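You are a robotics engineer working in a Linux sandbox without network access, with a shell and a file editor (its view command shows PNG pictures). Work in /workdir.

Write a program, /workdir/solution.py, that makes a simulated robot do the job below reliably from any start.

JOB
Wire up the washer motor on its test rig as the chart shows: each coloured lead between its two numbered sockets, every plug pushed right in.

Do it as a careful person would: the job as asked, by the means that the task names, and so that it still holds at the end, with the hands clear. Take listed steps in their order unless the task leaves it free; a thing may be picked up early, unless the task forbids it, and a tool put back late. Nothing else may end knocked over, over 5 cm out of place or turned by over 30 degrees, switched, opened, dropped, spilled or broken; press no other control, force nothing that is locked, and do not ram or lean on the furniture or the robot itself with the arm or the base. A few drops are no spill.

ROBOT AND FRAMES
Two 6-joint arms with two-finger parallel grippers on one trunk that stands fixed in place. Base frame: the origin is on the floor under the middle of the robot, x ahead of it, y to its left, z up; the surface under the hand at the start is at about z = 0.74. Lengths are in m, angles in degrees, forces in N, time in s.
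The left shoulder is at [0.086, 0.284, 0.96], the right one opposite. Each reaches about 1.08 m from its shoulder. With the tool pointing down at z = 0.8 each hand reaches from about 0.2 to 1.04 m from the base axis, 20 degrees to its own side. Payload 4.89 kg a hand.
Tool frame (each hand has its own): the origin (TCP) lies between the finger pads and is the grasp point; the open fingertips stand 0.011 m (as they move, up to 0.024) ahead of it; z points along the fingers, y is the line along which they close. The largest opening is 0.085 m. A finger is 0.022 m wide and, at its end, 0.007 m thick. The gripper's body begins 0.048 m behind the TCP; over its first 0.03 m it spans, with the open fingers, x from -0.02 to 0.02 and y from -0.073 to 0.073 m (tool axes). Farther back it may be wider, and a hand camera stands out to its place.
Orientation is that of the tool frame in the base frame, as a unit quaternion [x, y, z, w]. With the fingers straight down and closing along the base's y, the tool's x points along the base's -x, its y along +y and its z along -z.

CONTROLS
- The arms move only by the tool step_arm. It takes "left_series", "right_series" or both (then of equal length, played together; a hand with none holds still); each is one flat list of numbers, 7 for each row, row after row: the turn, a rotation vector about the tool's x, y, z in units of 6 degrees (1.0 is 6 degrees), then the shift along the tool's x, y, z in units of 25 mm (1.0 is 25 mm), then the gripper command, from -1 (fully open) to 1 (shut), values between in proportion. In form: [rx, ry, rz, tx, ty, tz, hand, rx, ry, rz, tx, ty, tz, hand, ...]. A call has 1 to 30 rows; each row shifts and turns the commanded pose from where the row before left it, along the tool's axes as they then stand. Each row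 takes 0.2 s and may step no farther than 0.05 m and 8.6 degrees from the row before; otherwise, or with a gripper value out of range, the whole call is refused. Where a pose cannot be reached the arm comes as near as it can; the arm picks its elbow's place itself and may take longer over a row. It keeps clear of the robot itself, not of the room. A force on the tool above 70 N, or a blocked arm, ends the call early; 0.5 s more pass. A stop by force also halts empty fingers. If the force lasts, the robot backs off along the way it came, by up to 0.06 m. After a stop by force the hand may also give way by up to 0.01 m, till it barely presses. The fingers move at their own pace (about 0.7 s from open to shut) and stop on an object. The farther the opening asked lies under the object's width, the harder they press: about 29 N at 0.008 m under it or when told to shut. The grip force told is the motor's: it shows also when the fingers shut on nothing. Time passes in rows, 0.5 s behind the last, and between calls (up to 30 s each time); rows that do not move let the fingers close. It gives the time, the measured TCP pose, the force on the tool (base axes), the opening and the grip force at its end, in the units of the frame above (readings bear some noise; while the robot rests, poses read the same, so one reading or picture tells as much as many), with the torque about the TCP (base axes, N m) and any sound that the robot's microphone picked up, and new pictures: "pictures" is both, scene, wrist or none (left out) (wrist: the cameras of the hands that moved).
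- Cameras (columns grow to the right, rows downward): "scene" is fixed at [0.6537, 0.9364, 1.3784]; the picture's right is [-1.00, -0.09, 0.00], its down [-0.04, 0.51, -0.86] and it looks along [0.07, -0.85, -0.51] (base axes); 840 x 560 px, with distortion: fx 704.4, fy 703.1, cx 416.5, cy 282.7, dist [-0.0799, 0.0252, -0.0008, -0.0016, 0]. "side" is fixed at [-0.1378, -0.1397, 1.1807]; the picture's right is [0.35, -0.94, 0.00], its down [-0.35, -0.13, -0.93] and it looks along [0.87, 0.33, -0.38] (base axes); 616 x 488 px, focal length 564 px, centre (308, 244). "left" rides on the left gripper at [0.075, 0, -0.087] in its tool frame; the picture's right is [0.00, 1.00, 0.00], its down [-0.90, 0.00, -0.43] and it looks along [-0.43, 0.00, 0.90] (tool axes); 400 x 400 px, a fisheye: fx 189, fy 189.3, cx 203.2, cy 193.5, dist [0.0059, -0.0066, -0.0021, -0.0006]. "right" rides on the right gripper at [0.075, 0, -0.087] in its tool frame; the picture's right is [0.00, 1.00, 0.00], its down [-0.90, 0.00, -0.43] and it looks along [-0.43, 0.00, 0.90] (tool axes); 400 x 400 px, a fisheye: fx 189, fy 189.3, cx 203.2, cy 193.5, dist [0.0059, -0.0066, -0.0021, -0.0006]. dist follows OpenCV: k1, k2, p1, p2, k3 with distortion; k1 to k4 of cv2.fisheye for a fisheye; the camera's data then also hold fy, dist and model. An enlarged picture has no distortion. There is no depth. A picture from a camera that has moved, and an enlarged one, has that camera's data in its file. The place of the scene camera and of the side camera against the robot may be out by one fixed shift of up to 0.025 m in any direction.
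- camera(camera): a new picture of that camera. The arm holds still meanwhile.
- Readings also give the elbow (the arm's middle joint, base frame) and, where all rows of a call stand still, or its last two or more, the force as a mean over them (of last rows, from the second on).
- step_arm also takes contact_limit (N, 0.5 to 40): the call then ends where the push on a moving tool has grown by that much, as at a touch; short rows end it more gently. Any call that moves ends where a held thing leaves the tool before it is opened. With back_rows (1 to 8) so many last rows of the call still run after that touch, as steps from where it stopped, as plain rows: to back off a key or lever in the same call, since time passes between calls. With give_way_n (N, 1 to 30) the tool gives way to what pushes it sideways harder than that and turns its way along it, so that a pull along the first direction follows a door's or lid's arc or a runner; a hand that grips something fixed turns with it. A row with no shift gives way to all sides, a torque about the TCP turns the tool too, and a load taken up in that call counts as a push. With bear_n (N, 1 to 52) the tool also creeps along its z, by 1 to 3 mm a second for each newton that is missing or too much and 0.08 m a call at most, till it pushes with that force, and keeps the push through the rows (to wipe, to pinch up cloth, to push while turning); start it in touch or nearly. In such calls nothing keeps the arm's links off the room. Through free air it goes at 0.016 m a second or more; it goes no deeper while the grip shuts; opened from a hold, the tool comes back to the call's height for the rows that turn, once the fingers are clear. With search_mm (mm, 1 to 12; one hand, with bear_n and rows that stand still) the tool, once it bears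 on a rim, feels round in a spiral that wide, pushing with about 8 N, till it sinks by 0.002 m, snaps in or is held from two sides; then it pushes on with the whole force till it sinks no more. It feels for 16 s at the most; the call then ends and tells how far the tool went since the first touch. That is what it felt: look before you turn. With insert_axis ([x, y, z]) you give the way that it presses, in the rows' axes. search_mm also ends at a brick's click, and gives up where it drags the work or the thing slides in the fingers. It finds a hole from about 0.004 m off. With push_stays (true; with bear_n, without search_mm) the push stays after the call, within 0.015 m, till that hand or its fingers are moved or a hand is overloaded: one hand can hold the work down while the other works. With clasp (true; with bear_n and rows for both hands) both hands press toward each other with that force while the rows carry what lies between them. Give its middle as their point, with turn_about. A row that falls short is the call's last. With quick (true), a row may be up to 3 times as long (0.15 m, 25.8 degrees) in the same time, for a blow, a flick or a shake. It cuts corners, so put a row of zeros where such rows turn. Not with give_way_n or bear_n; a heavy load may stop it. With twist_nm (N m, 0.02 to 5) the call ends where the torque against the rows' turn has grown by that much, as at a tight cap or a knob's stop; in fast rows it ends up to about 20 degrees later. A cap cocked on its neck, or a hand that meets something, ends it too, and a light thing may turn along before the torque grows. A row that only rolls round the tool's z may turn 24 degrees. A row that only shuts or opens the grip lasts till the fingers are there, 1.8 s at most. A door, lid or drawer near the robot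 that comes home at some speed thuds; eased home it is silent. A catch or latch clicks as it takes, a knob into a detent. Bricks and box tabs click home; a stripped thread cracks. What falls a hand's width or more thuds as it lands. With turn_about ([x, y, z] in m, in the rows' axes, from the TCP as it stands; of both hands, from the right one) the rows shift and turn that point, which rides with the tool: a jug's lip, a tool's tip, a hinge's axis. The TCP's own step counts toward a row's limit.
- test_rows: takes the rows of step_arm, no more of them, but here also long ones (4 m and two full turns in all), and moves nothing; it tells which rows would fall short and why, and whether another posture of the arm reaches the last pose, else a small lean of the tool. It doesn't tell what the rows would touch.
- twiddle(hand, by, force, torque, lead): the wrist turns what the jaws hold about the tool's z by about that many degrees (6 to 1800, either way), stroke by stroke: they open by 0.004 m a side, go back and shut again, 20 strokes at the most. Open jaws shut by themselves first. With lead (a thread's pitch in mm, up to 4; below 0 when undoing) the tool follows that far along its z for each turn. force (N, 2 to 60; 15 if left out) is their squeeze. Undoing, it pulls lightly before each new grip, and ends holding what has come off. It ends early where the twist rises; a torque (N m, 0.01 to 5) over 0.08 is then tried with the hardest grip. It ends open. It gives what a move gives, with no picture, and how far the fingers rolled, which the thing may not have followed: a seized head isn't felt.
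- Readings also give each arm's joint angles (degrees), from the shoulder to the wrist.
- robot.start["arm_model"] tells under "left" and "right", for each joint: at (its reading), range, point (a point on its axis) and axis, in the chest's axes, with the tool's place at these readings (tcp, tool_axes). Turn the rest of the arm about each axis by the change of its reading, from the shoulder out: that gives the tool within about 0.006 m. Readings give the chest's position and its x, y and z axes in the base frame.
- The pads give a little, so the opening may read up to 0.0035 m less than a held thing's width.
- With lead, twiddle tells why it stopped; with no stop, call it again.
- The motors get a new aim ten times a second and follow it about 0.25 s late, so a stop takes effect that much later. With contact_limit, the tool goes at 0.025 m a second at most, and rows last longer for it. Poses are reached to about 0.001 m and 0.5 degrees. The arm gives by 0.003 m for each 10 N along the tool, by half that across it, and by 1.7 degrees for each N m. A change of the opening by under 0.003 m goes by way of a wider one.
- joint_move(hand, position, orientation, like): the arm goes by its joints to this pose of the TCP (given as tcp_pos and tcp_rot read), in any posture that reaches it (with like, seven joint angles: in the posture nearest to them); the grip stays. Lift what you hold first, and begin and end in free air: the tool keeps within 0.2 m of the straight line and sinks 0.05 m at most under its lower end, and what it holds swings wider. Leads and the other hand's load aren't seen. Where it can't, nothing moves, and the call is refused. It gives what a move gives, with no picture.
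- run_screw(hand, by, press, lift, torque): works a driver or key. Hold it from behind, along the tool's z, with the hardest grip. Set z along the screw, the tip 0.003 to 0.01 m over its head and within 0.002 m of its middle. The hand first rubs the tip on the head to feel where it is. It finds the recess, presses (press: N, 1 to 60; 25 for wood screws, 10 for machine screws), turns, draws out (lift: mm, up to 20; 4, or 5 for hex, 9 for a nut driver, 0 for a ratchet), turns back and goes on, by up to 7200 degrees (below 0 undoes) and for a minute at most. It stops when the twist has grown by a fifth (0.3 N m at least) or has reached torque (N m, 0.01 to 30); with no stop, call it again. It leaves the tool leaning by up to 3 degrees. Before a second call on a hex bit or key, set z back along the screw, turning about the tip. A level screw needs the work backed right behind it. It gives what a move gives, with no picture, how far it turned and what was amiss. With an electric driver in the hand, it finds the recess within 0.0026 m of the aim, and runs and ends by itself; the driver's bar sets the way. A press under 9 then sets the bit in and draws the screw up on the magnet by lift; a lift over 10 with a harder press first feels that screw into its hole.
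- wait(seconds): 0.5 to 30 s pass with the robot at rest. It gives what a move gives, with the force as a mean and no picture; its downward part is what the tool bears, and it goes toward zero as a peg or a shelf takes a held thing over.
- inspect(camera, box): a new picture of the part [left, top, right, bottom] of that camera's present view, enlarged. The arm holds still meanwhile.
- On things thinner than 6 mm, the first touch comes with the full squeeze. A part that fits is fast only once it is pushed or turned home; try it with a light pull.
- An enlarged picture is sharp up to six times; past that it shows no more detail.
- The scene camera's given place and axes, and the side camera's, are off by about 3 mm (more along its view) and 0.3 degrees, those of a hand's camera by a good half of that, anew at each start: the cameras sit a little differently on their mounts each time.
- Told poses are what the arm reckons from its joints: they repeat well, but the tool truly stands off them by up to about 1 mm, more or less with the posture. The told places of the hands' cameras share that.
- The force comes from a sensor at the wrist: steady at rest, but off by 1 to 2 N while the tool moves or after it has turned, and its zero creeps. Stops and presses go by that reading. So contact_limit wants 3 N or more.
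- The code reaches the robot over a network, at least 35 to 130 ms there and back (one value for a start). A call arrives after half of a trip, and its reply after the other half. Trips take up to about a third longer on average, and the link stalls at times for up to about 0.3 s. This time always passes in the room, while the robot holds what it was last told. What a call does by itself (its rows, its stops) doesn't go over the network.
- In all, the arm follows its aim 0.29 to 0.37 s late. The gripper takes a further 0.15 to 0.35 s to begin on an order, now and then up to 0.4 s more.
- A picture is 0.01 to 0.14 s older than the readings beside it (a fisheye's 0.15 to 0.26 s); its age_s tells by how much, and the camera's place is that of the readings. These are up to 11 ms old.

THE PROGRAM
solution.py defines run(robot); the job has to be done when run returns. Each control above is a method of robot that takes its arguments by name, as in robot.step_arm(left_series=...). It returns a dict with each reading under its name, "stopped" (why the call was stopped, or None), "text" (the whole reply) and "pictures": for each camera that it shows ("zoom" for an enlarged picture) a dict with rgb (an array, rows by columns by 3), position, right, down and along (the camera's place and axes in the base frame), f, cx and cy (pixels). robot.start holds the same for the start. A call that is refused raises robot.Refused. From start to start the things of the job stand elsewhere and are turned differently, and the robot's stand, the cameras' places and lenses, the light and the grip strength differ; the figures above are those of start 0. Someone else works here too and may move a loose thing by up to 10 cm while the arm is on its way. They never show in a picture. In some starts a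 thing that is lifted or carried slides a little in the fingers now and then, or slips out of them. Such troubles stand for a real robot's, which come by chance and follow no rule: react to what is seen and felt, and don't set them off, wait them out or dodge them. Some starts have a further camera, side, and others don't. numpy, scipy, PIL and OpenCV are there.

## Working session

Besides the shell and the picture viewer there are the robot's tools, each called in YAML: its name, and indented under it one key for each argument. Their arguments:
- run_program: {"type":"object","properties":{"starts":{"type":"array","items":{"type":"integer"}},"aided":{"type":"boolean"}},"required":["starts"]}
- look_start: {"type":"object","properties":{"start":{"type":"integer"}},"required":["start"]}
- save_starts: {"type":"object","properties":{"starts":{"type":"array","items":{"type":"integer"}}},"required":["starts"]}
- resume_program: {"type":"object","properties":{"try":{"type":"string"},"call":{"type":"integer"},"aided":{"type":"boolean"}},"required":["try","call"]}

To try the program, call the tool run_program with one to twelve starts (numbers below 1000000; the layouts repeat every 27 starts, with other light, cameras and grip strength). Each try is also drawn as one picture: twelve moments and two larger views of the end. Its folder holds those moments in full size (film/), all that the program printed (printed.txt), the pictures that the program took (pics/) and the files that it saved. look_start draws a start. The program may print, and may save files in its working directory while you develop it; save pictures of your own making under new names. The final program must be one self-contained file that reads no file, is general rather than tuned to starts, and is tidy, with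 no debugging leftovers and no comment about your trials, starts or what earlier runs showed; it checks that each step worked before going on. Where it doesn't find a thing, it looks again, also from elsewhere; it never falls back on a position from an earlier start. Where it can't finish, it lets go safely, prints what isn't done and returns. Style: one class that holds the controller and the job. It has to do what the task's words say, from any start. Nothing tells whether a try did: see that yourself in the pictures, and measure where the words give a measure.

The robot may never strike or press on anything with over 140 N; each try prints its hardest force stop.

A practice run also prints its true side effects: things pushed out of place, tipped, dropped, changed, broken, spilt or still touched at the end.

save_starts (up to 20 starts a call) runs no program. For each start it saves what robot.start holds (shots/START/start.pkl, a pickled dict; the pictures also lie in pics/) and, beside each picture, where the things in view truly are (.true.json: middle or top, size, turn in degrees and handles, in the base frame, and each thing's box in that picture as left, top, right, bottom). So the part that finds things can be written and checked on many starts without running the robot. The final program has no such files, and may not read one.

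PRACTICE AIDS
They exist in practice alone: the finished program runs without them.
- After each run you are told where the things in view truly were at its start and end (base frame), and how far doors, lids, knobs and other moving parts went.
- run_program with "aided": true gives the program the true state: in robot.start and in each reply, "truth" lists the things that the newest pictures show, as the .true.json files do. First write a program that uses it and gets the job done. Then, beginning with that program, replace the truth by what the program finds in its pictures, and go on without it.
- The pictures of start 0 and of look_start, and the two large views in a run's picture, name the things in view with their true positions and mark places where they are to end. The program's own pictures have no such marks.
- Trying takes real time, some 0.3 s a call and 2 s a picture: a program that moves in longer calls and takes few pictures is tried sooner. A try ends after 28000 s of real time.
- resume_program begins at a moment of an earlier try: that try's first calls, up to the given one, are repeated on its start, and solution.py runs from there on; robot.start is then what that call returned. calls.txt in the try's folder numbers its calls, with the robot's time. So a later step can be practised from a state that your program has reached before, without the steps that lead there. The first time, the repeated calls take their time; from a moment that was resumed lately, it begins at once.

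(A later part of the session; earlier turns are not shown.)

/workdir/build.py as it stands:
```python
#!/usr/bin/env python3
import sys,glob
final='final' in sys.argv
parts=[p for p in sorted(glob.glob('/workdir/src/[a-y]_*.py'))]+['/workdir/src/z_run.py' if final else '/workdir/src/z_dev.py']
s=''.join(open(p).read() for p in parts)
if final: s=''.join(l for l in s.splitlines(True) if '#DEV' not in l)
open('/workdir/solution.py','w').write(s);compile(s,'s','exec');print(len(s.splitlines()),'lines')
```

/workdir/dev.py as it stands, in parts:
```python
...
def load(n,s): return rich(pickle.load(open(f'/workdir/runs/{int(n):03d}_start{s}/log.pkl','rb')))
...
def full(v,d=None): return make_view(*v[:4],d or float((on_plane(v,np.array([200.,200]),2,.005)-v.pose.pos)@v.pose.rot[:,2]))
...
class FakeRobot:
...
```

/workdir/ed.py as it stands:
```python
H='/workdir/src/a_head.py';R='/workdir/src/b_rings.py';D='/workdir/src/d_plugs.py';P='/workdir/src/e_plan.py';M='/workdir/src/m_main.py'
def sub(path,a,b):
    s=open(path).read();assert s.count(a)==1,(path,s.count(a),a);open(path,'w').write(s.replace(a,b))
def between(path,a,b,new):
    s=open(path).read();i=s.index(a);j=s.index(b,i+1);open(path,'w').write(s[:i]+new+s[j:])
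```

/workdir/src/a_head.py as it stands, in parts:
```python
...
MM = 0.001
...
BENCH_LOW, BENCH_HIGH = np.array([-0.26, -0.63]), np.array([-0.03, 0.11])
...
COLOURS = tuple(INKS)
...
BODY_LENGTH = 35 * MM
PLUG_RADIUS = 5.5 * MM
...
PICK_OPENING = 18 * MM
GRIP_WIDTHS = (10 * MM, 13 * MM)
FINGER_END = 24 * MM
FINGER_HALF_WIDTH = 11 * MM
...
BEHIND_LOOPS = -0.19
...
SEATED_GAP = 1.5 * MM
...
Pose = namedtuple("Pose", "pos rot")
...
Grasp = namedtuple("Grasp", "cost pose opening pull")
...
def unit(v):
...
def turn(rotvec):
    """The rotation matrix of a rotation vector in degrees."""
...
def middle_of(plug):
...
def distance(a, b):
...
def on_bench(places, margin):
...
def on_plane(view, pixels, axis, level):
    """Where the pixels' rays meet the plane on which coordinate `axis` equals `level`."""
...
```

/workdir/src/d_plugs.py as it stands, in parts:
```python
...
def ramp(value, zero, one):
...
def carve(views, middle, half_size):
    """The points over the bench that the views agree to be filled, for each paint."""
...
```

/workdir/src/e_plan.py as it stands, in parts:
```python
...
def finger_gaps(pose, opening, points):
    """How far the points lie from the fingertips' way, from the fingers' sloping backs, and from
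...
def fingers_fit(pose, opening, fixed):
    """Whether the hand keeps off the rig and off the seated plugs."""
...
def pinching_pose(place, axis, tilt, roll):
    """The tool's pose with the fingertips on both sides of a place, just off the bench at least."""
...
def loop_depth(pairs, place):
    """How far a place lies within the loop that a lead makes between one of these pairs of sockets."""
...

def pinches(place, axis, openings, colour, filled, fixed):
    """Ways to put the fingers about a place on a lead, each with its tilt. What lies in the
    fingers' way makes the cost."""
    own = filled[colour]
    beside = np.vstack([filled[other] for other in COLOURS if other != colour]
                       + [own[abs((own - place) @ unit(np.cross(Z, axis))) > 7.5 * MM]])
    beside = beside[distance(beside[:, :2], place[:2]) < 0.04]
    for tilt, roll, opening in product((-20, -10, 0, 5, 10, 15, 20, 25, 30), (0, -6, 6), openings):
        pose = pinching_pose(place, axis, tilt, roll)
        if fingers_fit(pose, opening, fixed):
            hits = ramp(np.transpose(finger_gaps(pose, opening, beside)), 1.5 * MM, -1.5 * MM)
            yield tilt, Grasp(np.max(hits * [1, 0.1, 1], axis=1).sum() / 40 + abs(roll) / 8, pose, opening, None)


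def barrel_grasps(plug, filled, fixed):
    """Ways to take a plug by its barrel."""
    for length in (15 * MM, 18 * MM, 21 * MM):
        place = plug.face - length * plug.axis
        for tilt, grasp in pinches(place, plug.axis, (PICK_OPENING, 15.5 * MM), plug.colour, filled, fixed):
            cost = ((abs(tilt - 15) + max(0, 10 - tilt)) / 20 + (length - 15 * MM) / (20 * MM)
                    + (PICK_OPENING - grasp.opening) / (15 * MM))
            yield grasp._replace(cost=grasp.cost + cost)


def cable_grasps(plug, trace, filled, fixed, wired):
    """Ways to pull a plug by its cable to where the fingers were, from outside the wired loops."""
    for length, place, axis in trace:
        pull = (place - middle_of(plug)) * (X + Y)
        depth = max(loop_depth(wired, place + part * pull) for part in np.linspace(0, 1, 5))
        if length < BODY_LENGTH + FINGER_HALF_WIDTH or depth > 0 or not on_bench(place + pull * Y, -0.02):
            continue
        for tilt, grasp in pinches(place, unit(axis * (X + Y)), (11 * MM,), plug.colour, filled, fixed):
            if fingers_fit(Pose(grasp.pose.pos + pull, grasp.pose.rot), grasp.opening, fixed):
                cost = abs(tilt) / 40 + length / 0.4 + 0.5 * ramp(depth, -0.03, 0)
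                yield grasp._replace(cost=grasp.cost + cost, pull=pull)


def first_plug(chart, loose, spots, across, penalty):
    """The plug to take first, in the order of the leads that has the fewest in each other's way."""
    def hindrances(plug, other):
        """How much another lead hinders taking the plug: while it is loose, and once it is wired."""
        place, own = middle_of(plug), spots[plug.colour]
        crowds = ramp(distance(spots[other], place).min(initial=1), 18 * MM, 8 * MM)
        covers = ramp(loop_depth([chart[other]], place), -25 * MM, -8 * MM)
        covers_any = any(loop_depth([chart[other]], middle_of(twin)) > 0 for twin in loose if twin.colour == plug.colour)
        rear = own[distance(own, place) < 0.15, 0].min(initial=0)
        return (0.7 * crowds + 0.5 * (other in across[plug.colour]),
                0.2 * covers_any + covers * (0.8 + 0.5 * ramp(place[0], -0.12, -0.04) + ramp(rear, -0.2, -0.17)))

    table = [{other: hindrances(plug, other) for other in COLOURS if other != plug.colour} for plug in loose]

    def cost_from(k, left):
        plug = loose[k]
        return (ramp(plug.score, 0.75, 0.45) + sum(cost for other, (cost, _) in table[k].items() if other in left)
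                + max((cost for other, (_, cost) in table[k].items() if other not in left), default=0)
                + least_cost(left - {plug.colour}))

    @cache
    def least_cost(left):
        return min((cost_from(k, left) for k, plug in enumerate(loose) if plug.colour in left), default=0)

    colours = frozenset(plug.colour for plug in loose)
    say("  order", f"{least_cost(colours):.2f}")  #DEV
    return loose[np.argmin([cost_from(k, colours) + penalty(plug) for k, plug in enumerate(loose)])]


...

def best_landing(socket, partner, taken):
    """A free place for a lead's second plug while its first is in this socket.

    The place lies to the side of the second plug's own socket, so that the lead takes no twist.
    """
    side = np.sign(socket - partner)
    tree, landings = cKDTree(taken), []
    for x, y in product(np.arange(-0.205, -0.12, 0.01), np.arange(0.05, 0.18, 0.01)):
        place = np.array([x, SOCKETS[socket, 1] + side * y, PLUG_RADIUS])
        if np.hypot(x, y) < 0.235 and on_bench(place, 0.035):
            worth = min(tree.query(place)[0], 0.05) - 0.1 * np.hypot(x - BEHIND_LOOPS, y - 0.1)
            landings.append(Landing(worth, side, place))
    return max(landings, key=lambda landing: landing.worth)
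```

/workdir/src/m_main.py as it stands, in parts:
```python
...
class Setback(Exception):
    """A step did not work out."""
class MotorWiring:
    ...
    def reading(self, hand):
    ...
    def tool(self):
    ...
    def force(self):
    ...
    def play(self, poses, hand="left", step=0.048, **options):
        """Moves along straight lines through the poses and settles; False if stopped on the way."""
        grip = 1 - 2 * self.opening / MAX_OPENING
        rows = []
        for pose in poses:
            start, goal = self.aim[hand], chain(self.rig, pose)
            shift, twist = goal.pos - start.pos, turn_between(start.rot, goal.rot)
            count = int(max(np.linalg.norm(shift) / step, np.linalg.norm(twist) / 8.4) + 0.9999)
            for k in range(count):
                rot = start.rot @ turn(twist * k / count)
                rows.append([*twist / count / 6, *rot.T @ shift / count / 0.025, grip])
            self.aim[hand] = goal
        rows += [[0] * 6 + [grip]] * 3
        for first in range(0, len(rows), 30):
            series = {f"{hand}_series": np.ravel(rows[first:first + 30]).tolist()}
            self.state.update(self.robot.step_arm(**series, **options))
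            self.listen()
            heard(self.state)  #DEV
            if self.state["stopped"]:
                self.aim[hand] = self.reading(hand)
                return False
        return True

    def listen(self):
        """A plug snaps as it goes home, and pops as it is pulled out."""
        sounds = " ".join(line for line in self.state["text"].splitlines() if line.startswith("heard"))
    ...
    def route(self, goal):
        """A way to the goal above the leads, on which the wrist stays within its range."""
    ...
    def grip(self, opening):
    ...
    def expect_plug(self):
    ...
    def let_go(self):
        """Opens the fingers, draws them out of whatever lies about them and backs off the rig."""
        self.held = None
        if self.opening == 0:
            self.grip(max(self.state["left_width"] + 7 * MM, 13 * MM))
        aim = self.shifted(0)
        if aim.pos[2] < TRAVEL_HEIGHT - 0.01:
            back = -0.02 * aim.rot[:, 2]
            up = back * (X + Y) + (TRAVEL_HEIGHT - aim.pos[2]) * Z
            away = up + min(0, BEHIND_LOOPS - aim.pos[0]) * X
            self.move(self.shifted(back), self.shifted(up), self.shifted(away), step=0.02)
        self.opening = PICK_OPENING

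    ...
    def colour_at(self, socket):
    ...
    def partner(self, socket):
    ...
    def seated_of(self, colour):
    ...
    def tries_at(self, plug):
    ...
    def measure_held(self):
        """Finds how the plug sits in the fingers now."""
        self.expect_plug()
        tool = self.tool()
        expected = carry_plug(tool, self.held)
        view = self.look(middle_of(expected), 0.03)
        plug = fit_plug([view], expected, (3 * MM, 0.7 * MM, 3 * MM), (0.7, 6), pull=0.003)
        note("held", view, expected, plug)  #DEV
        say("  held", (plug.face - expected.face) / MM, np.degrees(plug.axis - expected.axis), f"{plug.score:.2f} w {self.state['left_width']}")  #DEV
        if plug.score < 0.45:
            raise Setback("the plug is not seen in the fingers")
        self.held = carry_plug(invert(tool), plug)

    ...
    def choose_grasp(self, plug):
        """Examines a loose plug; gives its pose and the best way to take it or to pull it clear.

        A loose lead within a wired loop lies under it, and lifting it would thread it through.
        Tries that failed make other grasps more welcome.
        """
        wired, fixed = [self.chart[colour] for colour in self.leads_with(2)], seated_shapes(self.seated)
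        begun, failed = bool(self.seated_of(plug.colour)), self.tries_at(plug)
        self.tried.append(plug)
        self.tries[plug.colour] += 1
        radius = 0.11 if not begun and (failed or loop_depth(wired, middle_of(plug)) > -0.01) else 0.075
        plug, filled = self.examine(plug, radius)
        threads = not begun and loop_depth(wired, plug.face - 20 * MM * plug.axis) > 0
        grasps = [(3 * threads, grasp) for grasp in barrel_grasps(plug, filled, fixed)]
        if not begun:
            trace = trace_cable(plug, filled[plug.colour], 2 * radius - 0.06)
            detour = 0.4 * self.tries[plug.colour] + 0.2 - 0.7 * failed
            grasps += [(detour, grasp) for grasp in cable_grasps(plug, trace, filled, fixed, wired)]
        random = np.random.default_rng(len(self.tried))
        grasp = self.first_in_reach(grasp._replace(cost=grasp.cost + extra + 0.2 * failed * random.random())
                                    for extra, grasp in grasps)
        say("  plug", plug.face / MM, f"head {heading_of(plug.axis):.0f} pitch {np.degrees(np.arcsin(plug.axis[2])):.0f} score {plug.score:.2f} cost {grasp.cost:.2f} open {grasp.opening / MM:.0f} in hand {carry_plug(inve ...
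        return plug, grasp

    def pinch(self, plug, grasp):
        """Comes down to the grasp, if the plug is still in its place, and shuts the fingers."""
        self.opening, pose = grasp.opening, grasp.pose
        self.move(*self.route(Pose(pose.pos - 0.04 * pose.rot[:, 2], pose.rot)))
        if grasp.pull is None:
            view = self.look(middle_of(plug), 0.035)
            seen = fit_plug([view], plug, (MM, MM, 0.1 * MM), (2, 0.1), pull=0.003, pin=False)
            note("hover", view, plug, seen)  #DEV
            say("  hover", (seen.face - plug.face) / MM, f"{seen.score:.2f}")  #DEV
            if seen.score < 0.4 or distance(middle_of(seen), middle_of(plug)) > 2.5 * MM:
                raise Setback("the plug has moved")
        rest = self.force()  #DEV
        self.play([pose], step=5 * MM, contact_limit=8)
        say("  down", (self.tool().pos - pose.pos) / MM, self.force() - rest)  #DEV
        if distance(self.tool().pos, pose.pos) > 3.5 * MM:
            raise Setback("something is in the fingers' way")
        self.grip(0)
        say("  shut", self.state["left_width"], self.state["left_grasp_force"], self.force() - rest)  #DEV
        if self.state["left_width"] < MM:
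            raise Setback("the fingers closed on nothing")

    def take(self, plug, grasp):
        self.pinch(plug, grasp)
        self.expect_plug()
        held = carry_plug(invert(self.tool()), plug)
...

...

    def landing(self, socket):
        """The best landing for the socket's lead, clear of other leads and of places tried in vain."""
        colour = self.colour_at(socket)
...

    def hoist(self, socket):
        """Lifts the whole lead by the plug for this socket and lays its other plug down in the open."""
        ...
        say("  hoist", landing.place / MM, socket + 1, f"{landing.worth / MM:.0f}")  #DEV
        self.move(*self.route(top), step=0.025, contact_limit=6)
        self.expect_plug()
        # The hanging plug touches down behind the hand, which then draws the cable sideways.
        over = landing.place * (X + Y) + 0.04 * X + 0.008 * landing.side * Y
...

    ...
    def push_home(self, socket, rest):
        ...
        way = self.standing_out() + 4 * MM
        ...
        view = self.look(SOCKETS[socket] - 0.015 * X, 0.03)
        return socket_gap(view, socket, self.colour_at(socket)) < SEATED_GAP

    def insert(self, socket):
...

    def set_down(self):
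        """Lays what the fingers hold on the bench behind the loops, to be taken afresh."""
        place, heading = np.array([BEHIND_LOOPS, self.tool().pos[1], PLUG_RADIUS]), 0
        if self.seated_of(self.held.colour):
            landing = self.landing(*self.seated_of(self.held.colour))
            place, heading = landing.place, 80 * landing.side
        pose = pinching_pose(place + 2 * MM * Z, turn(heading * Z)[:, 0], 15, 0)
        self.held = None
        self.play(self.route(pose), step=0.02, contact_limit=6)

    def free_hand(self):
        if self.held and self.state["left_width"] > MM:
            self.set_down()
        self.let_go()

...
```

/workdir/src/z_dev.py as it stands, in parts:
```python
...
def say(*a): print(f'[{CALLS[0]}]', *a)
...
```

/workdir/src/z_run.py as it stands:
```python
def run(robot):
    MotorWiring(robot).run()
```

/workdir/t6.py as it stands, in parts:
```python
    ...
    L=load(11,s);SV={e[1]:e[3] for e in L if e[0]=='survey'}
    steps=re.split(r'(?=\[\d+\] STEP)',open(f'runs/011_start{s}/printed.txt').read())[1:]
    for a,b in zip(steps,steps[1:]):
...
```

View /workdir/v/s.png

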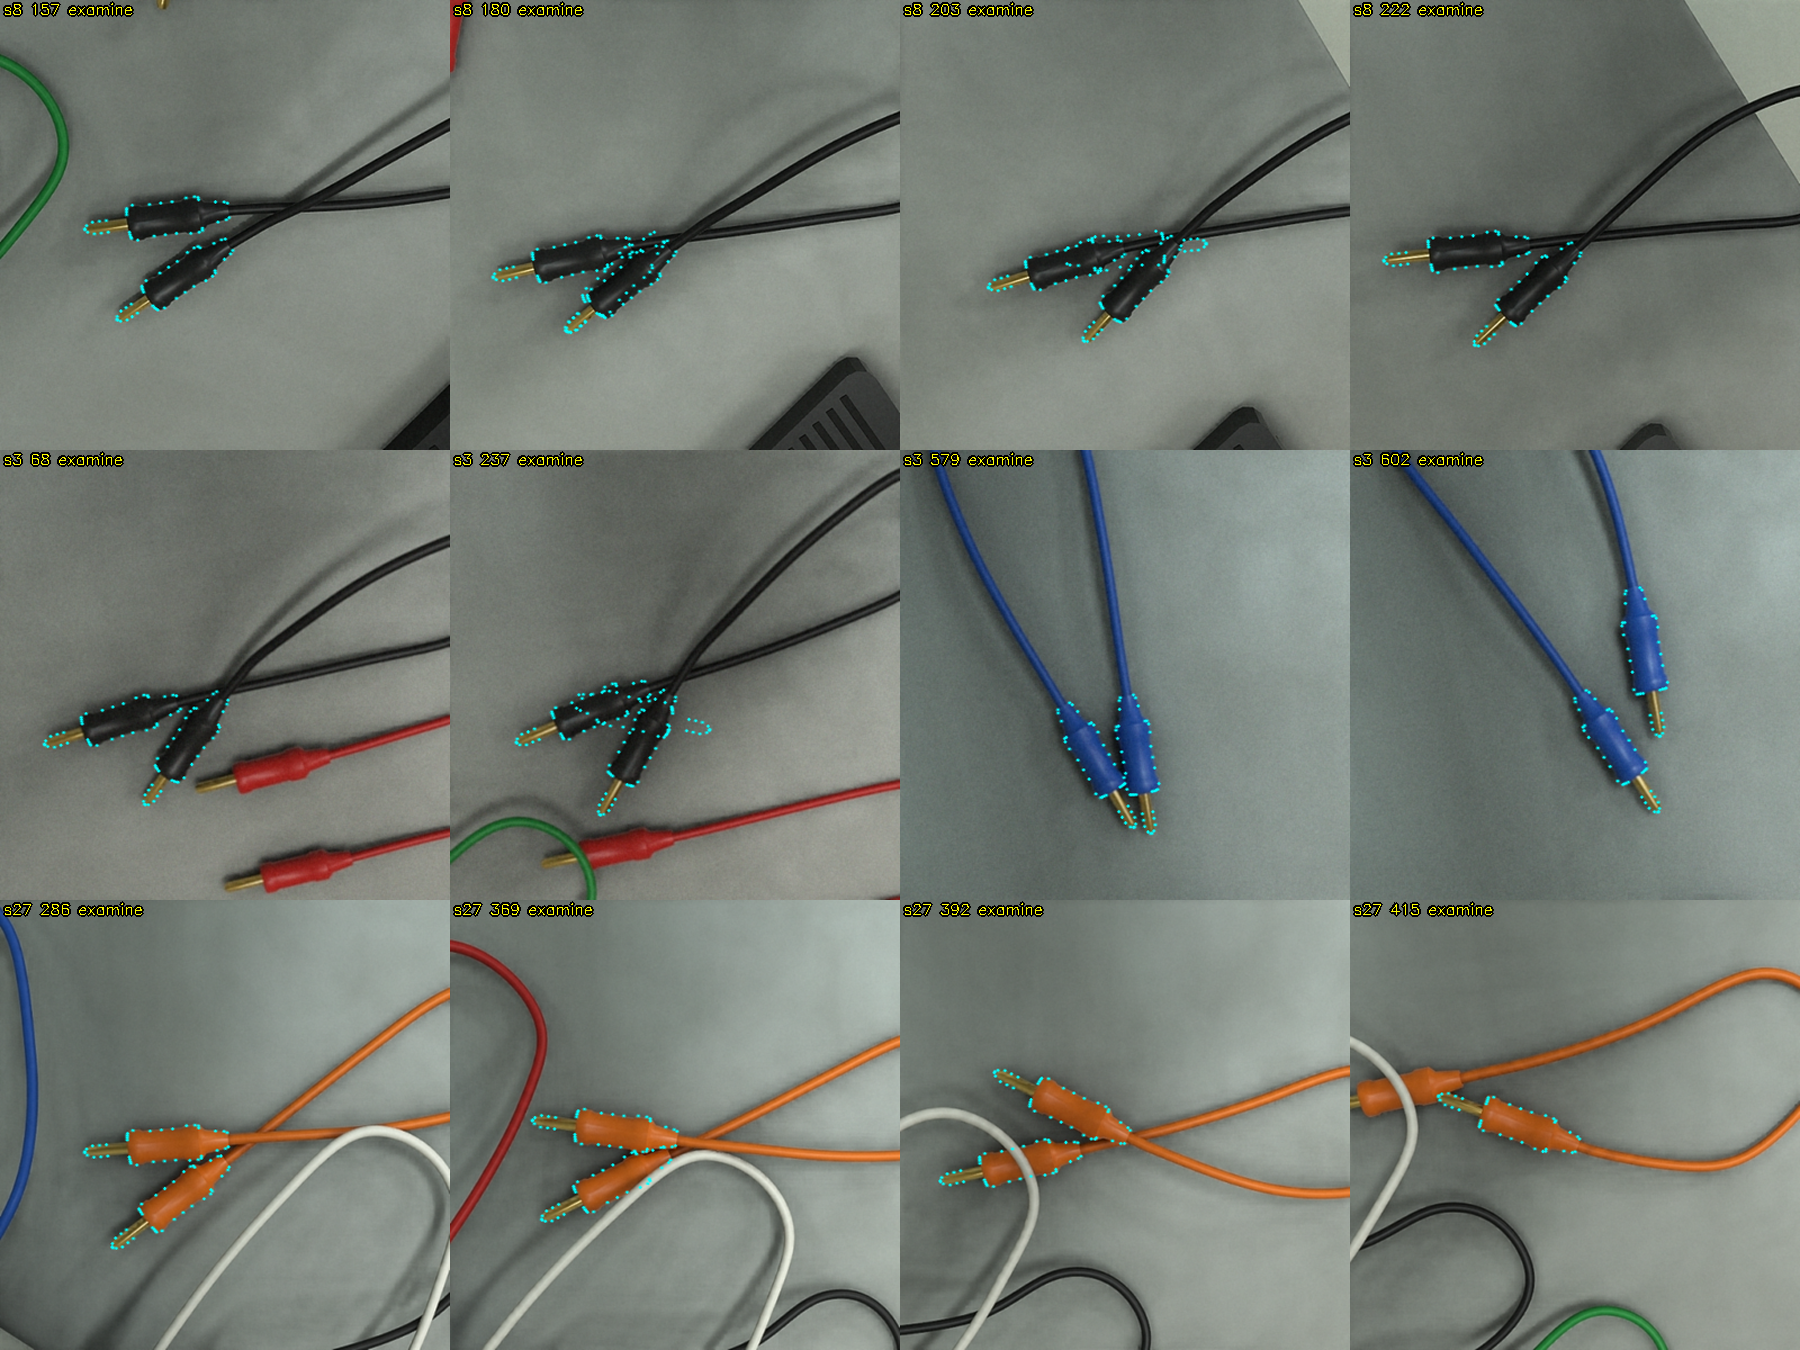

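```bash
cd /workdir && grep -h " shut \| held " runs/01[2356]_*/printed.txt | sed -E 's/.* shut ([0-9.]+) .*/shut \1/; s/.* w ([0-9.]+)/held \1/' | sort | uniq -c | awk '$3>0.005{printf "%s:%s=%s ",$2,$3,$1}'; echo; python3 - <<'E'
from ed import *
sub(H,"GRIP_WIDTHS = (10 * MM, 13 * MM)","CABLE_OPENING = 1.5 * MM\nGRIP_WIDTHS = (10 * MM, 12.4 * MM)")
between(P,"def pinches(","def first_plug(",'''def pinches(place, axis, openings, colour, filled, fixed):
    """Ways to put the fingers about a place on a lead, each with its tilt. What lies in the
    fingers' way makes the cost."""
    own = filled[colour]
    astray = abs((own - place) @ unit(np.cross(Z, axis))) > max(openings) / 2 - 1.5 * MM
    beside = np.vstack([own[astray]] + [filled[other] for other in COLOURS if other != colour])
    beside = beside[distance(beside[:, :2], place[:2]) < 0.04]
    for tilt, roll, opening in product((-20, -10, 0, 5, 10, 15, 20, 25, 30), (0, -6, 6), openings):
        pose = pinching_pose(place, axis, tilt, roll)
        if fingers_fit(pose, opening, fixed):
            hits = ramp(np.transpose(finger_gaps(pose, opening, beside)), 1.5 * MM, -1.5 * MM)
            cost = np.max(hits * [1, 0.1, 1], axis=1).sum() / 40 + abs(roll) / 8
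            yield tilt, Grasp(cost, pose, opening, None)


def barrel_grasps(plug, filled, fixed):
    """Ways to take a plug by its barrel. By the barrel's front end it can only be laid elsewhere."""
    for length, extra in ((15, 0), (18, 0.15), (21, 0.3), (7, 0.7), (1, 0.8)):
        place = plug.face - length * MM * plug.axis
        for tilt, grasp in pinches(place, plug.axis, (PICK_OPENING, 15.5 * MM), plug.colour, filled, fixed):
            cost = (abs(tilt - 15) + max(0, 10 - tilt)) / 20 + (PICK_OPENING - grasp.opening) / (15 * MM)
            yield grasp._replace(cost=grasp.cost + cost + extra)


def cable_grasps(plug, trace, filled, fixed, wired):
    """Ways to pull a plug to where the fingers were, by a free stretch of its cable outside the
    wired loops."""
    for length, place, axis in trace:
        pull = (place - middle_of(plug)) * (X + Y)
        depth = max(loop_depth(wired, place + part * pull) for part in np.linspace(0, 1, 5))
        stays = place[0] > BEHIND_LOOPS - 0.03 and on_bench(place + pull * Y, -0.02)
        if length < BODY_LENGTH + FINGER_HALF_WIDTH or depth > 0 or not stays:
            continue
        for tilt, grasp in pinches(place, unit(axis * (X + Y)), (11 * MM,), plug.colour, filled, fixed):
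            end = Pose(grasp.pose.pos + pull, grasp.pose.rot)
            if grasp.cost < 0.1 and fingers_fit(end, grasp.opening, fixed):
                cost = abs(tilt) / 40 + length / 0.4 + 0.5 * ramp(depth, -0.03, 0)
                yield grasp._replace(cost=3 * grasp.cost + cost, pull=pull)


''')
sub(M,'''            if self.state["stopped"]:
                self.aim[hand] = self.reading(hand)
                return False
        return True
''','''            if self.state["stopped"]:
                self.aim[hand] = self.reading(hand)
                break
        if self.held:
            self.expect_plug()
        return not self.state["stopped"]
''')
sub(M,'''        """Finds how the plug sits in the fingers now."""
        self.expect_plug()
''','''        """Finds how the plug sits in the fingers now."""
''')
sub(M,'''step=0.025, contact_limit=6)
        self.expect_plug()
''','''step=0.025, contact_limit=6)
''')
sub(M,"        if self.opening == 0:","        if self.opening <= CABLE_OPENING:")
sub(M,'''        Tries that failed make other grasps more welcome.
''','''        Tries that failed make other grasps more welcome, and cramped ones too.
''')
sub(M,'''        return plug, grasp

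    def pinch''','''        if grasp.cost > 0.8 + 0.5 * self.tries[plug.colour]:
            raise Setback("the plug lies too close to other leads")
        return plug, grasp

    def pinch''')
between(M,"        rest = self.force()  #DEV\n        self.play([pose]","    def take(",'''        rest = self.force()  #DEV
        self.play([pose], step=5 * MM, contact_limit=8)
        say("  down", (self.tool().pos - pose.pos) / MM, self.force() - rest)  #DEV
        leeway, closed = (3 * MM, 0) if grasp.pull is None else (1.5 * MM, CABLE_OPENING)
        if self.tool().pos[2] > pose.pos[2] + leeway:
            raise Setback("something is in the fingers' way")
        self.grip(closed)
        say("  shut", self.state["left_width"], self.state["left_grasp_force"], self.force() - rest)  #DEV
        if self.state["left_width"] < closed + 0.5 * MM:
            raise Setback("the fingers closed on nothing")

''')
sub(M,"self.colour_at(socket)) < SEATED_GAP\n","self.colour_at(socket)) < SEATED_GAP / 2\n")
between(M,"    def landing(self","    def hoist(",'''    def clutter(self, colour):
        """The places that a lead's plugs are not laid on: other leads, and places tried in vain."""
        failed = [middle_of(plug) for plug in self.tried if plug.colour == colour and self.tries_at(plug) > 1]
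        return cKDTree(np.vstack([self.spots[other] for other in COLOURS if other != colour] + failed))

    def landing(self, socket):
        return best_landing(socket, self.partner(socket), self.clutter(self.colour_at(socket)))

''')
sub(P,"def best_landing(socket, partner, taken)","def best_landing(socket, partner, clutter)")
sub(P,"    side = np.sign(socket - partner)\n    tree, landings = cKDTree(taken), []\n","    side, landings = np.sign(socket - partner), []\n")
sub(P,"tree.query(place)","clutter.query(place)")
between(M,"    def set_down(self","    def free_hand(",'''    def set_down(self):
        """Lays the held plug on a free place behind the loops, to be taken afresh."""
        colour, self.held = self.held.colour, None
        if self.seated_of(colour):
            landing = self.landing(*self.seated_of(colour))
            place, heading = landing.place, 80 * landing.side
        else:
            place, heading = free_place(self.tool().pos[1], self.clutter(colour)), 0
        pose = pinching_pose(place + 2 * MM * Z, turn(heading * Z)[:, 0], 15, 0)
        say("  set down", place / MM)  #DEV
        self.play(self.route(pose), step=0.02, contact_limit=6)

''')
sub(P,"def best_landing(",'''def free_place(y, clutter):
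    """A place behind the loops, near this y, with room about it."""
    near = np.array([BEHIND_LOOPS, np.clip(y, BENCH_LOW[1] + 0.07, BENCH_HIGH[1] - 0.07), PLUG_RADIUS])
    places = near + MM * np.array(list(product(range(-20, 21, 10), range(-40, 41, 10), [0])))
    return places[np.argmax(clutter.query(places)[0].clip(0, 0.04) - 0.1 * distance(places, near))]


def best_landing(''')
E
./build.py; cat > regrasp.py <<'E'
# regrasp.py RUNS... : what choose_grasp picks now at logged steps that were costly
from dev import *
from multiprocessing import Pool
CH={"green": [0,1], "black": [2,4], "white": [3,5], "red": [6,8],"blue": [7,11], "orange": [9,10], "yellow": [12,14], "purple": [13,15]}
def one(d):
    n,s=int(d[5:8]),int(d.split('start')[1]);L=load(n,s);J=MotorWiring(FakeRobot(s%27));J.rig=[e for e in L if e[0]=='rig'][-1][2];J.chart=CH
    out=[];S.say=lambda *a:out.append('      -> '+re.sub(r'.*cost','cost',re.sub(' +',' ',' '.join(map(str,a)))));np.set_printoptions(precision=0)
    for l in open(d+'/printed.txt'):
        if m:=re.search(r' enter (\d+)',l): last=int(m.group(1))-1
        if re.search(r' push .*True',l): J.seated.add(last)
        if m:=re.search(r'STEP (\w+) (\d)',l): col,k=m.groups()
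        if m:=re.match(r'\[(\d+)\] +plug \[([^]]*)\].*cost (\S+)',l):
            if float(m.group(3))<.55: continue
            e=[e for e in L if e[0]=='examine' and e[1]==int(m.group(1))][-1];face=np.array(m.group(2).split(),float)*MM
            p=min(e[3],key=lambda p:distance(p.face,face));V=[full(v) for v in e[2]]
            pt=on_plane(V[0],np.array([200.,200]),2,.0055);rad=.11 if distance(pt,V[0].pose.pos)>.37 else .075
            J.examine=lambda plug,r:(p,carve(V,pt,rad-.01));J.tried=[];J.tries.clear()
            out.append(f'{n}/{s} [{m.group(1)}] {col}{k} r{rad} was {m.group(3)}'+' TUG'*('TUG' in l))
            try: J.choose_grasp(p)
            except Setback as x: out.append('      -> REFUSED')
    return '\n'.join(out).replace('\n      ',' ')
print('\n'.join(filter(None,Pool(4).map(one,[d for r in sys.argv[1:] for d in sorted(glob.glob(f'runs/{int(r):03d}_*'))]))))
E
python3 regrasp.py 12 13 16
```

```text
[153]:text:=1 [215]:text:=1 [218]:text:=1 [223]:text:=1 [223]:SETBACK=1 [259]:text:=1 [259]:SETBACK=1 [438]:text:=1 [438]:SETBACK=1 [88]:text:=1 [88]:text:=1 [88]:text:=1 held:0.0111=8 held:0.0112=41 held:0.0113=5 held:0.0115=190 held:0.0116=216 held:0.0117=11 held:0.0118=2 held:0.0119=5 held:0.012=17 held:0.0121=1 held:0.0126=1 shut:0.0111=5 shut:0.0112=18 shut:0.0115=221 shut:0.0116=262 shut:0.0117=16 shut:0.0118=5 shut:0.0119=5 shut:0.012=28 shut:0.0121=1 shut:0.0125=2 shut:0.0126=1 
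1251 lines
12/1 [283] red0 r0.075 was 0.77 TUG -> cost 0.77 open 11 in hand [-53. -0. 18.] tilt 0 TUG [-35. -18. -0.]
12/15 [189] black0 r0.075 was 0.73 TUG -> cost 0.58 open 18 in hand [-14. -0. 26.] tilt 14 
13/20 [467] black0 r0.075 was 0.89 -> cost 0.85 open 18 in hand [-1. 0. 22.] tilt 14 
13/23 [367] blue0 r0.11 was 0.73 TUG -> cost 0.73 open 11 in hand [-53. 0. 19.] tilt 0 TUG [-37. -13. -0.]
13/23 [510] red0 r0.11 was 0.87 TUG -> cost 0.87 open 11 in hand [-108. 0. 18.] tilt 0 THREADS TUG [-85. -40. -0.]
13/24 [223] black0 r0.075 was 0.72 TUG -> cost 0.72 open 11 in hand [-47. -0. 18.] tilt 0 TUG [-27. 19. -0.]
13/24 [246] black0 r0.075 was 0.77 -> cost 0.72 open 11 in hand [-47. 0. 19.] tilt 0 TUG [-28. 18. -0.]
13/24 [366] green0 r0.11 was 0.84 TUG -> cost 0.84 open 11 in hand [-94. 0. 19.] tilt 0 THREADS TUG [-80. 10. -0.]
13/26 [222] red0 r0.075 was 0.73 TUG -> cost 0.73 open 11 in hand [-53. -0. 18.] tilt 0 TUG [-39. -2. -0.]
13/26 [427] green0 r0.075 was 0.78 TUG -> cost 0.79 open 11 in hand [-77. 2. 18.] tilt 0 TUG [-63. 4. -0.]
13/27 [286] orange0 r0.075 was 2.04 TUG -> cost 1.90 open 16 in hand [-1. 0. 22.] tilt 13  -> REFUSED
13/27 [369] orange0 r0.075 was 1.40 TUG -> cost 1.00 open 11 in hand [-89. -1. 23.] tilt 0 TUG [-40. 64. 0.]
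13/27 [392] orange0 r0.075 was 1.57 TUG -> cost 0.77 open 11 in hand [-65. -2. 26.] tilt 0 TUG [-18. 47. 0.]
13/30 [234] red0 r0.075 was 0.72 TUG -> cost 0.66 open 18 in hand [-14. -0. 26.] tilt 15 
13/30 [257] red0 r0.075 was 0.71 -> cost 0.56 open 18 in hand [-14. 0. 26.] tilt 15 
13/31 [316] orange0 r0.075 was 0.81 TUG -> cost 0.81 open 11 in hand [-83. -2. 18.] tilt 0 TUG [-67. 18. -0.]
16/0 [387] orange0 r0.075 was 1.38 TUG -> cost 2.04 open 16 in hand [-1. 0. 22.] tilt 13  -> REFUSED
16/10 [398] black0 r0.11 was 1.54 TUG -> cost 0.74 open 11 in hand [-53. -1. 16.] tilt 0 TUG [-24. 30. -0.]
16/10 [421] black0 r0.075 was 0.65 -> cost 0.75 open 18 in hand [-14. 0. 26.] tilt 26 
16/10 [489] red0 r0.075 was 0.58 -> cost 0.61 open 18 in hand [-20. -0. 27.] tilt 15 
16/10 [635] purple0 r0.075 was 1.12 TUG -> cost 0.72 open 11 in hand [-47. -0. 19.] tilt 0 TUG [ -0. -33. -0.]
16/13 [503] yellow0 r0.075 was 0.56 -> cost 0.60 open 16 in hand [-14. 0. 26.] tilt 13 
16/3 [68] black0 r0.075 was 1.19 TUG -> cost 0.81 open 11 in hand [-80. 10. 37.] tilt 0 TUG [-67. -2. 0.]
16/3 [237] black0 r0.075 was 1.58 TUG -> cost 0.90 open 18 in hand [-1. 0. 22.] tilt 10 
16/3 [579] blue0 r0.075 was 1.52 TUG -> cost 6.47 open 16 in hand [-17. 0. 37.] tilt 31  -> REFUSED
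16/5 [210] green1 r0.075 was 1.75 -> cost 1.81 open 16 in hand [-18. -0. 35.] tilt 30  -> REFUSED
16/5 [471] red1 r0.075 was 6.84 -> cost 6.76 open 18 in hand [-20. 0. 27.] tilt 12  -> REFUSED
16/5 [527] orange0 r0.11 was 3.07 -> cost 3.09 open 18 in hand [-14. 0. 26.] tilt 1 THREADS  -> REFUSED
16/7 [429] blue1 r0.075 was 1.61 -> cost 1.12 open 18 in hand [-1. 0. 22.] tilt 13 
16/8 [157] black0 r0.075 was 1.25 TUG -> cost 0.80 open 18 in hand [-1. -0. 22.] tilt 14 
16/8 [180] black0 r0.075 was 1.56 TUG -> cost 4.16 open 16 in hand [-1. 0. 21.] tilt 7  -> REFUSED
16/8 [203] black0 r0.075 was 2.42 TUG -> cost 1.01 open 18 in hand [-1. 0. 23.] tilt 15 
16/8 [222] black0 r0.075 was 2.90 TUG -> cost 1.27 open 16 in hand [-1. 0. 22.] tilt 14 
16/8 [401] black0 r0.075 was 1.25 -> cost 1.23 open 16 in hand [-20. 0. 30.] tilt 31 
16/8 [455] black1 r0.075 was 0.88 -> cost 0.75 open 18 in hand [-14. 0. 27.] tilt 15 
```

```bash
cd /workdir && ls && wc -l src/*.py && cat build.py && cat src/a_head.py
```

```text
base.py
build.py
chartgeo.py
dev.py
ed.py
geo.py
hack1.txt
hack2.txt
land.py
mont.py
moved.py
multi.py
old
pics
regrasp.py
runs
seg.sh
sheet.py
shots
show.py
solution.py
src
start0
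sumr.sh
t1.py
t2.py
t3.py
t4.py
t5.py
t6.py
top.py
twins.py
v
  173 src/a_head.py
   87 src/b_rings.py
   24 src/b_s_chart.py
   29 src/c_arm.py
  189 src/d_plugs.py
  156 src/e_plan.py
  556 src/m_main.py
   37 src/z_dev.py
    2 src/z_run.py
 1253 total
#!/usr/bin/env python3
import sys,glob
final='final' in sys.argv
parts=[p for p in sorted(glob.glob('/workdir/src/[a-y]_*.py'))]+['/workdir/src/z_run.py' if final else '/workdir/src/z_dev.py']
s=''.join(open(p).read() for p in parts)
if final: s=''.join(l for l in s.splitlines(True) if '#DEV' not in l)
open('/workdir/solution.py','w').write(s);compile(s,'s','exec');print(len(s.splitlines()),'lines')
"""Wires the washer motor's test rig: eight coloured leads, each between its two sockets.

The left arm does the work and sees with its own hand camera. Once the socket row is found, all
places are in the rig's frame: origin on the bench under socket 1, x into the panel, y to the
left, z up. Lengths are in m and angles in degrees.
"""
from collections import Counter, namedtuple
from contextlib import suppress
from functools import cache
from itertools import combinations, product

import cv2
import numpy as np
from scipy.ndimage import percentile_filter
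from scipy.optimize import least_squares, linear_sum_assignment
from scipy.spatial import cKDTree
from scipy.spatial.transform import Rotation

MM = 0.001
X, Y, Z = np.eye(3)

# The rig: sockets 1 to 16, each inside a printed dark ring.
BENCH_HEIGHT = 0.74
SOCKET_ROW = MM * np.array([0, 46, 78, 110, 156, 188, 220, 252,
                            298, 330, 376, 408, 440, 472, 518, 550])
SOCKET_HEIGHT = 40 * MM
SOCKETS = SOCKET_HEIGHT * Z - np.outer(SOCKET_ROW, Y)
RING_RADII = (4.7 * MM, 7.7 * MM)
# From each x on, the height that the hand stays above: socket boxes, motor, chart.
SKYLINE = ((-0.0015, 0.095), (0.06, 0.17), (0.17, 0.30))
# The part of the bench on which plugs are laid down.
BENCH_LOW, BENCH_HIGH = np.array([-0.26, -0.63]), np.array([-0.03, 0.11])

# The wiring chart leans on a board behind the sockets. Its diagram has a dot for each socket,
# spaced as they are (in mm), and lines in these inks (as parts of the paper's white).
BEHIND_SOCKETS = np.array([0.25, -0.11, 0.2])
BOARD_LEAN = 30
DOT_ROW = np.round(0.68 * SOCKET_ROW / MM).astype(int)
DOT_RADIUS = 5
INKS = {"green": (0.29, 0.59, 0.35), "black": (0.21, 0.21, 0.21), "white": (1.0, 1.0, 1.0),
        "red": (0.7, 0.27, 0.27), "blue": (0.28, 0.41, 0.74), "orange": (0.94, 0.56, 0.34),
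        "yellow": (0.99, 0.91, 0.38), "purple": (0.47, 0.33, 0.68)}
COLOURS = tuple(INKS)

# A lead and its plugs, measured from the barrels' front faces.
LEAD_LENGTH = 0.334
PIN_LENGTH = 16 * MM
BODY_LENGTH = 35 * MM
PLUG_RADIUS = 5.5 * MM
# Points of its outline: station and radius in mm, and angle from the side toward the front.
BODY_OUTLINE = ((-0.4, 5.9, 60), (-0.4, 5.9, 50), (-0.4, 5.9, 40), (-0.4, 5.9, 30), (-2, 6, 0),
                (-8, 5.4, 0), (-12, 5.4, 0), (-16, 5.4, 0), (-21, 6, 0), (-24, 6, 0),
                (-25, 6, -20), (-25, 6, -35), (-31, 3.4, 0), (-34, 2.95, 0), (-35, 2.8, -30))
PIN_OUTLINE = ((8, 2, 0), (10.5, 2, 0), (13, 2, 0), (15, 1.55, 45), (15.8, 1.1, 80))
HUES = {"red": 1, "orange": 21, "brass": 41, "yellow": 52, "green": 133, "blue": 222, "purple": 268}
PAINTS = (*COLOURS, "brass")

# The hand, in the tool's frame.
MAX_OPENING = 85 * MM
PICK_OPENING = 18 * MM
CABLE_OPENING = 1.5 * MM
GRIP_WIDTHS = (10 * MM, 12.4 * MM)
FINGER_END = 24 * MM
FINGER_HALF_WIDTH = 11 * MM
FINGER_THICKNESS = 7 * MM
FINGERTIPS = np.array([(x * FINGER_HALF_WIDTH, y * 14 * MM, FINGER_END) for x in (-1, 1) for y in (-1, 1)])
SIGHT = np.array([-0.22, 0.0, 0.975])
HAND_HULL = MM * np.array([(x, side * y, z) for side in (-1, 0, 1) for x, y, z in (
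    (-14, 30, -10), (14, 30, -10), (-20, 45, -25), (20, 45, -25), (-20, 65, -60), (20, 65, -60),
    (-40, 55, -85), (-45, 45, -160), (-60, 60, -300), (95, 20, -65))])
JOINT_MARGINS = np.array([6, 6, 0, 20, 6, 6, 4])

# Heights of the hand: above all leads, with a hanging lead just on the bench, and well off it.
TRAVEL_HEIGHT = 0.11
TOUCHDOWN_HEIGHT = 0.30
HOIST_HEIGHT = 0.35
# The x at which the hand is behind the loops of all wired leads.
BEHIND_LOOPS = -0.19
SEATING_FORCE = 14
SEATED_GAP = 1.5 * MM
# How many steps in a row may pass without a further plug going in.
PATIENCE = 14

Pose = namedtuple("Pose", "pos rot")
View = namedtuple("View", "rgb pose f centre masks contrasts")
Plug = namedtuple("Plug", "colour face axis score")
Grasp = namedtuple("Grasp", "cost pose opening pull")
Landing = namedtuple("Landing", "worth side place")


# ---------------------------------------------------------------- geometry

def unit(v):
    return v / np.linalg.norm(v, axis=-1, keepdims=True)


def turn(rotvec):
    """The rotation matrix of a rotation vector in degrees."""
    return Rotation.from_rotvec(rotvec, degrees=True).as_matrix()


def turn_between(rot0, rot1):
    """The rotation vector, in the axes of rot0, that turns rot0 into rot1."""
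    return Rotation.from_matrix(rot0.T @ rot1).as_rotvec(degrees=True)


def chain(outer, inner):
    return Pose(outer.pos + outer.rot @ inner.pos, outer.rot @ inner.rot)


def invert(pose):
    return Pose(-pose.rot.T @ pose.pos, pose.rot.T)


def carry(pose, points):
    return points @ pose.rot.T + pose.pos


def carry_plug(pose, plug):
    return plug._replace(face=carry(pose, plug.face), axis=pose.rot @ plug.axis)


def middle_of(plug):
    return plug.face - 14 * MM * plug.axis


def distance(a, b):
    return np.linalg.norm(a - b, axis=-1)


def on_bench(places, margin):
    return np.all((places[..., :2] > BENCH_LOW + margin) & (places[..., :2] < BENCH_HIGH - margin), axis=-1)


def heading_of(v):
    return np.degrees(np.arctan2(v[1], v[0]))


def wrap(angle):
    return (angle + 180) % 360 - 180


def hand_rot(heading, tilt, roll=0.0):
    """Fingers down and leaning forward by tilt, the camera behind them facing the heading."""
    return turn(heading * Z) @ turn(roll * X) @ turn((180 - tilt) * Y)


def project(view, points):
    local = (points - view.pose.pos) @ view.pose.rot
    return view.centre + view.f * local[..., :2] / np.maximum(local[..., 2:], MM)


def rays(view, pixels):
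    flat = (pixels - view.centre) / view.f
    return flat @ view.pose.rot[:, :2].T + view.pose.rot[:, 2]


def on_plane(view, pixels, axis, level):
    """Where the pixels' rays meet the plane on which coordinate `axis` equals `level`."""
    ray = rays(view, pixels)
    return view.pose.pos + ray * (level - view.pose.pos[axis]) / ray[..., axis:axis + 1]


def sample(image, pixels):
    """The image's values on a two-dimensional array of pixels; zero outside of it."""
    return cv2.remap(image, pixels.astype(np.float32), None, cv2.INTER_LINEAR)


def peak_offset(before, at, after):
    """How far the top of the parabola through three samples lies from the middle one."""
    return 0.5 * (after - before) / np.maximum(2 * at - before - after, 1e-9)
```

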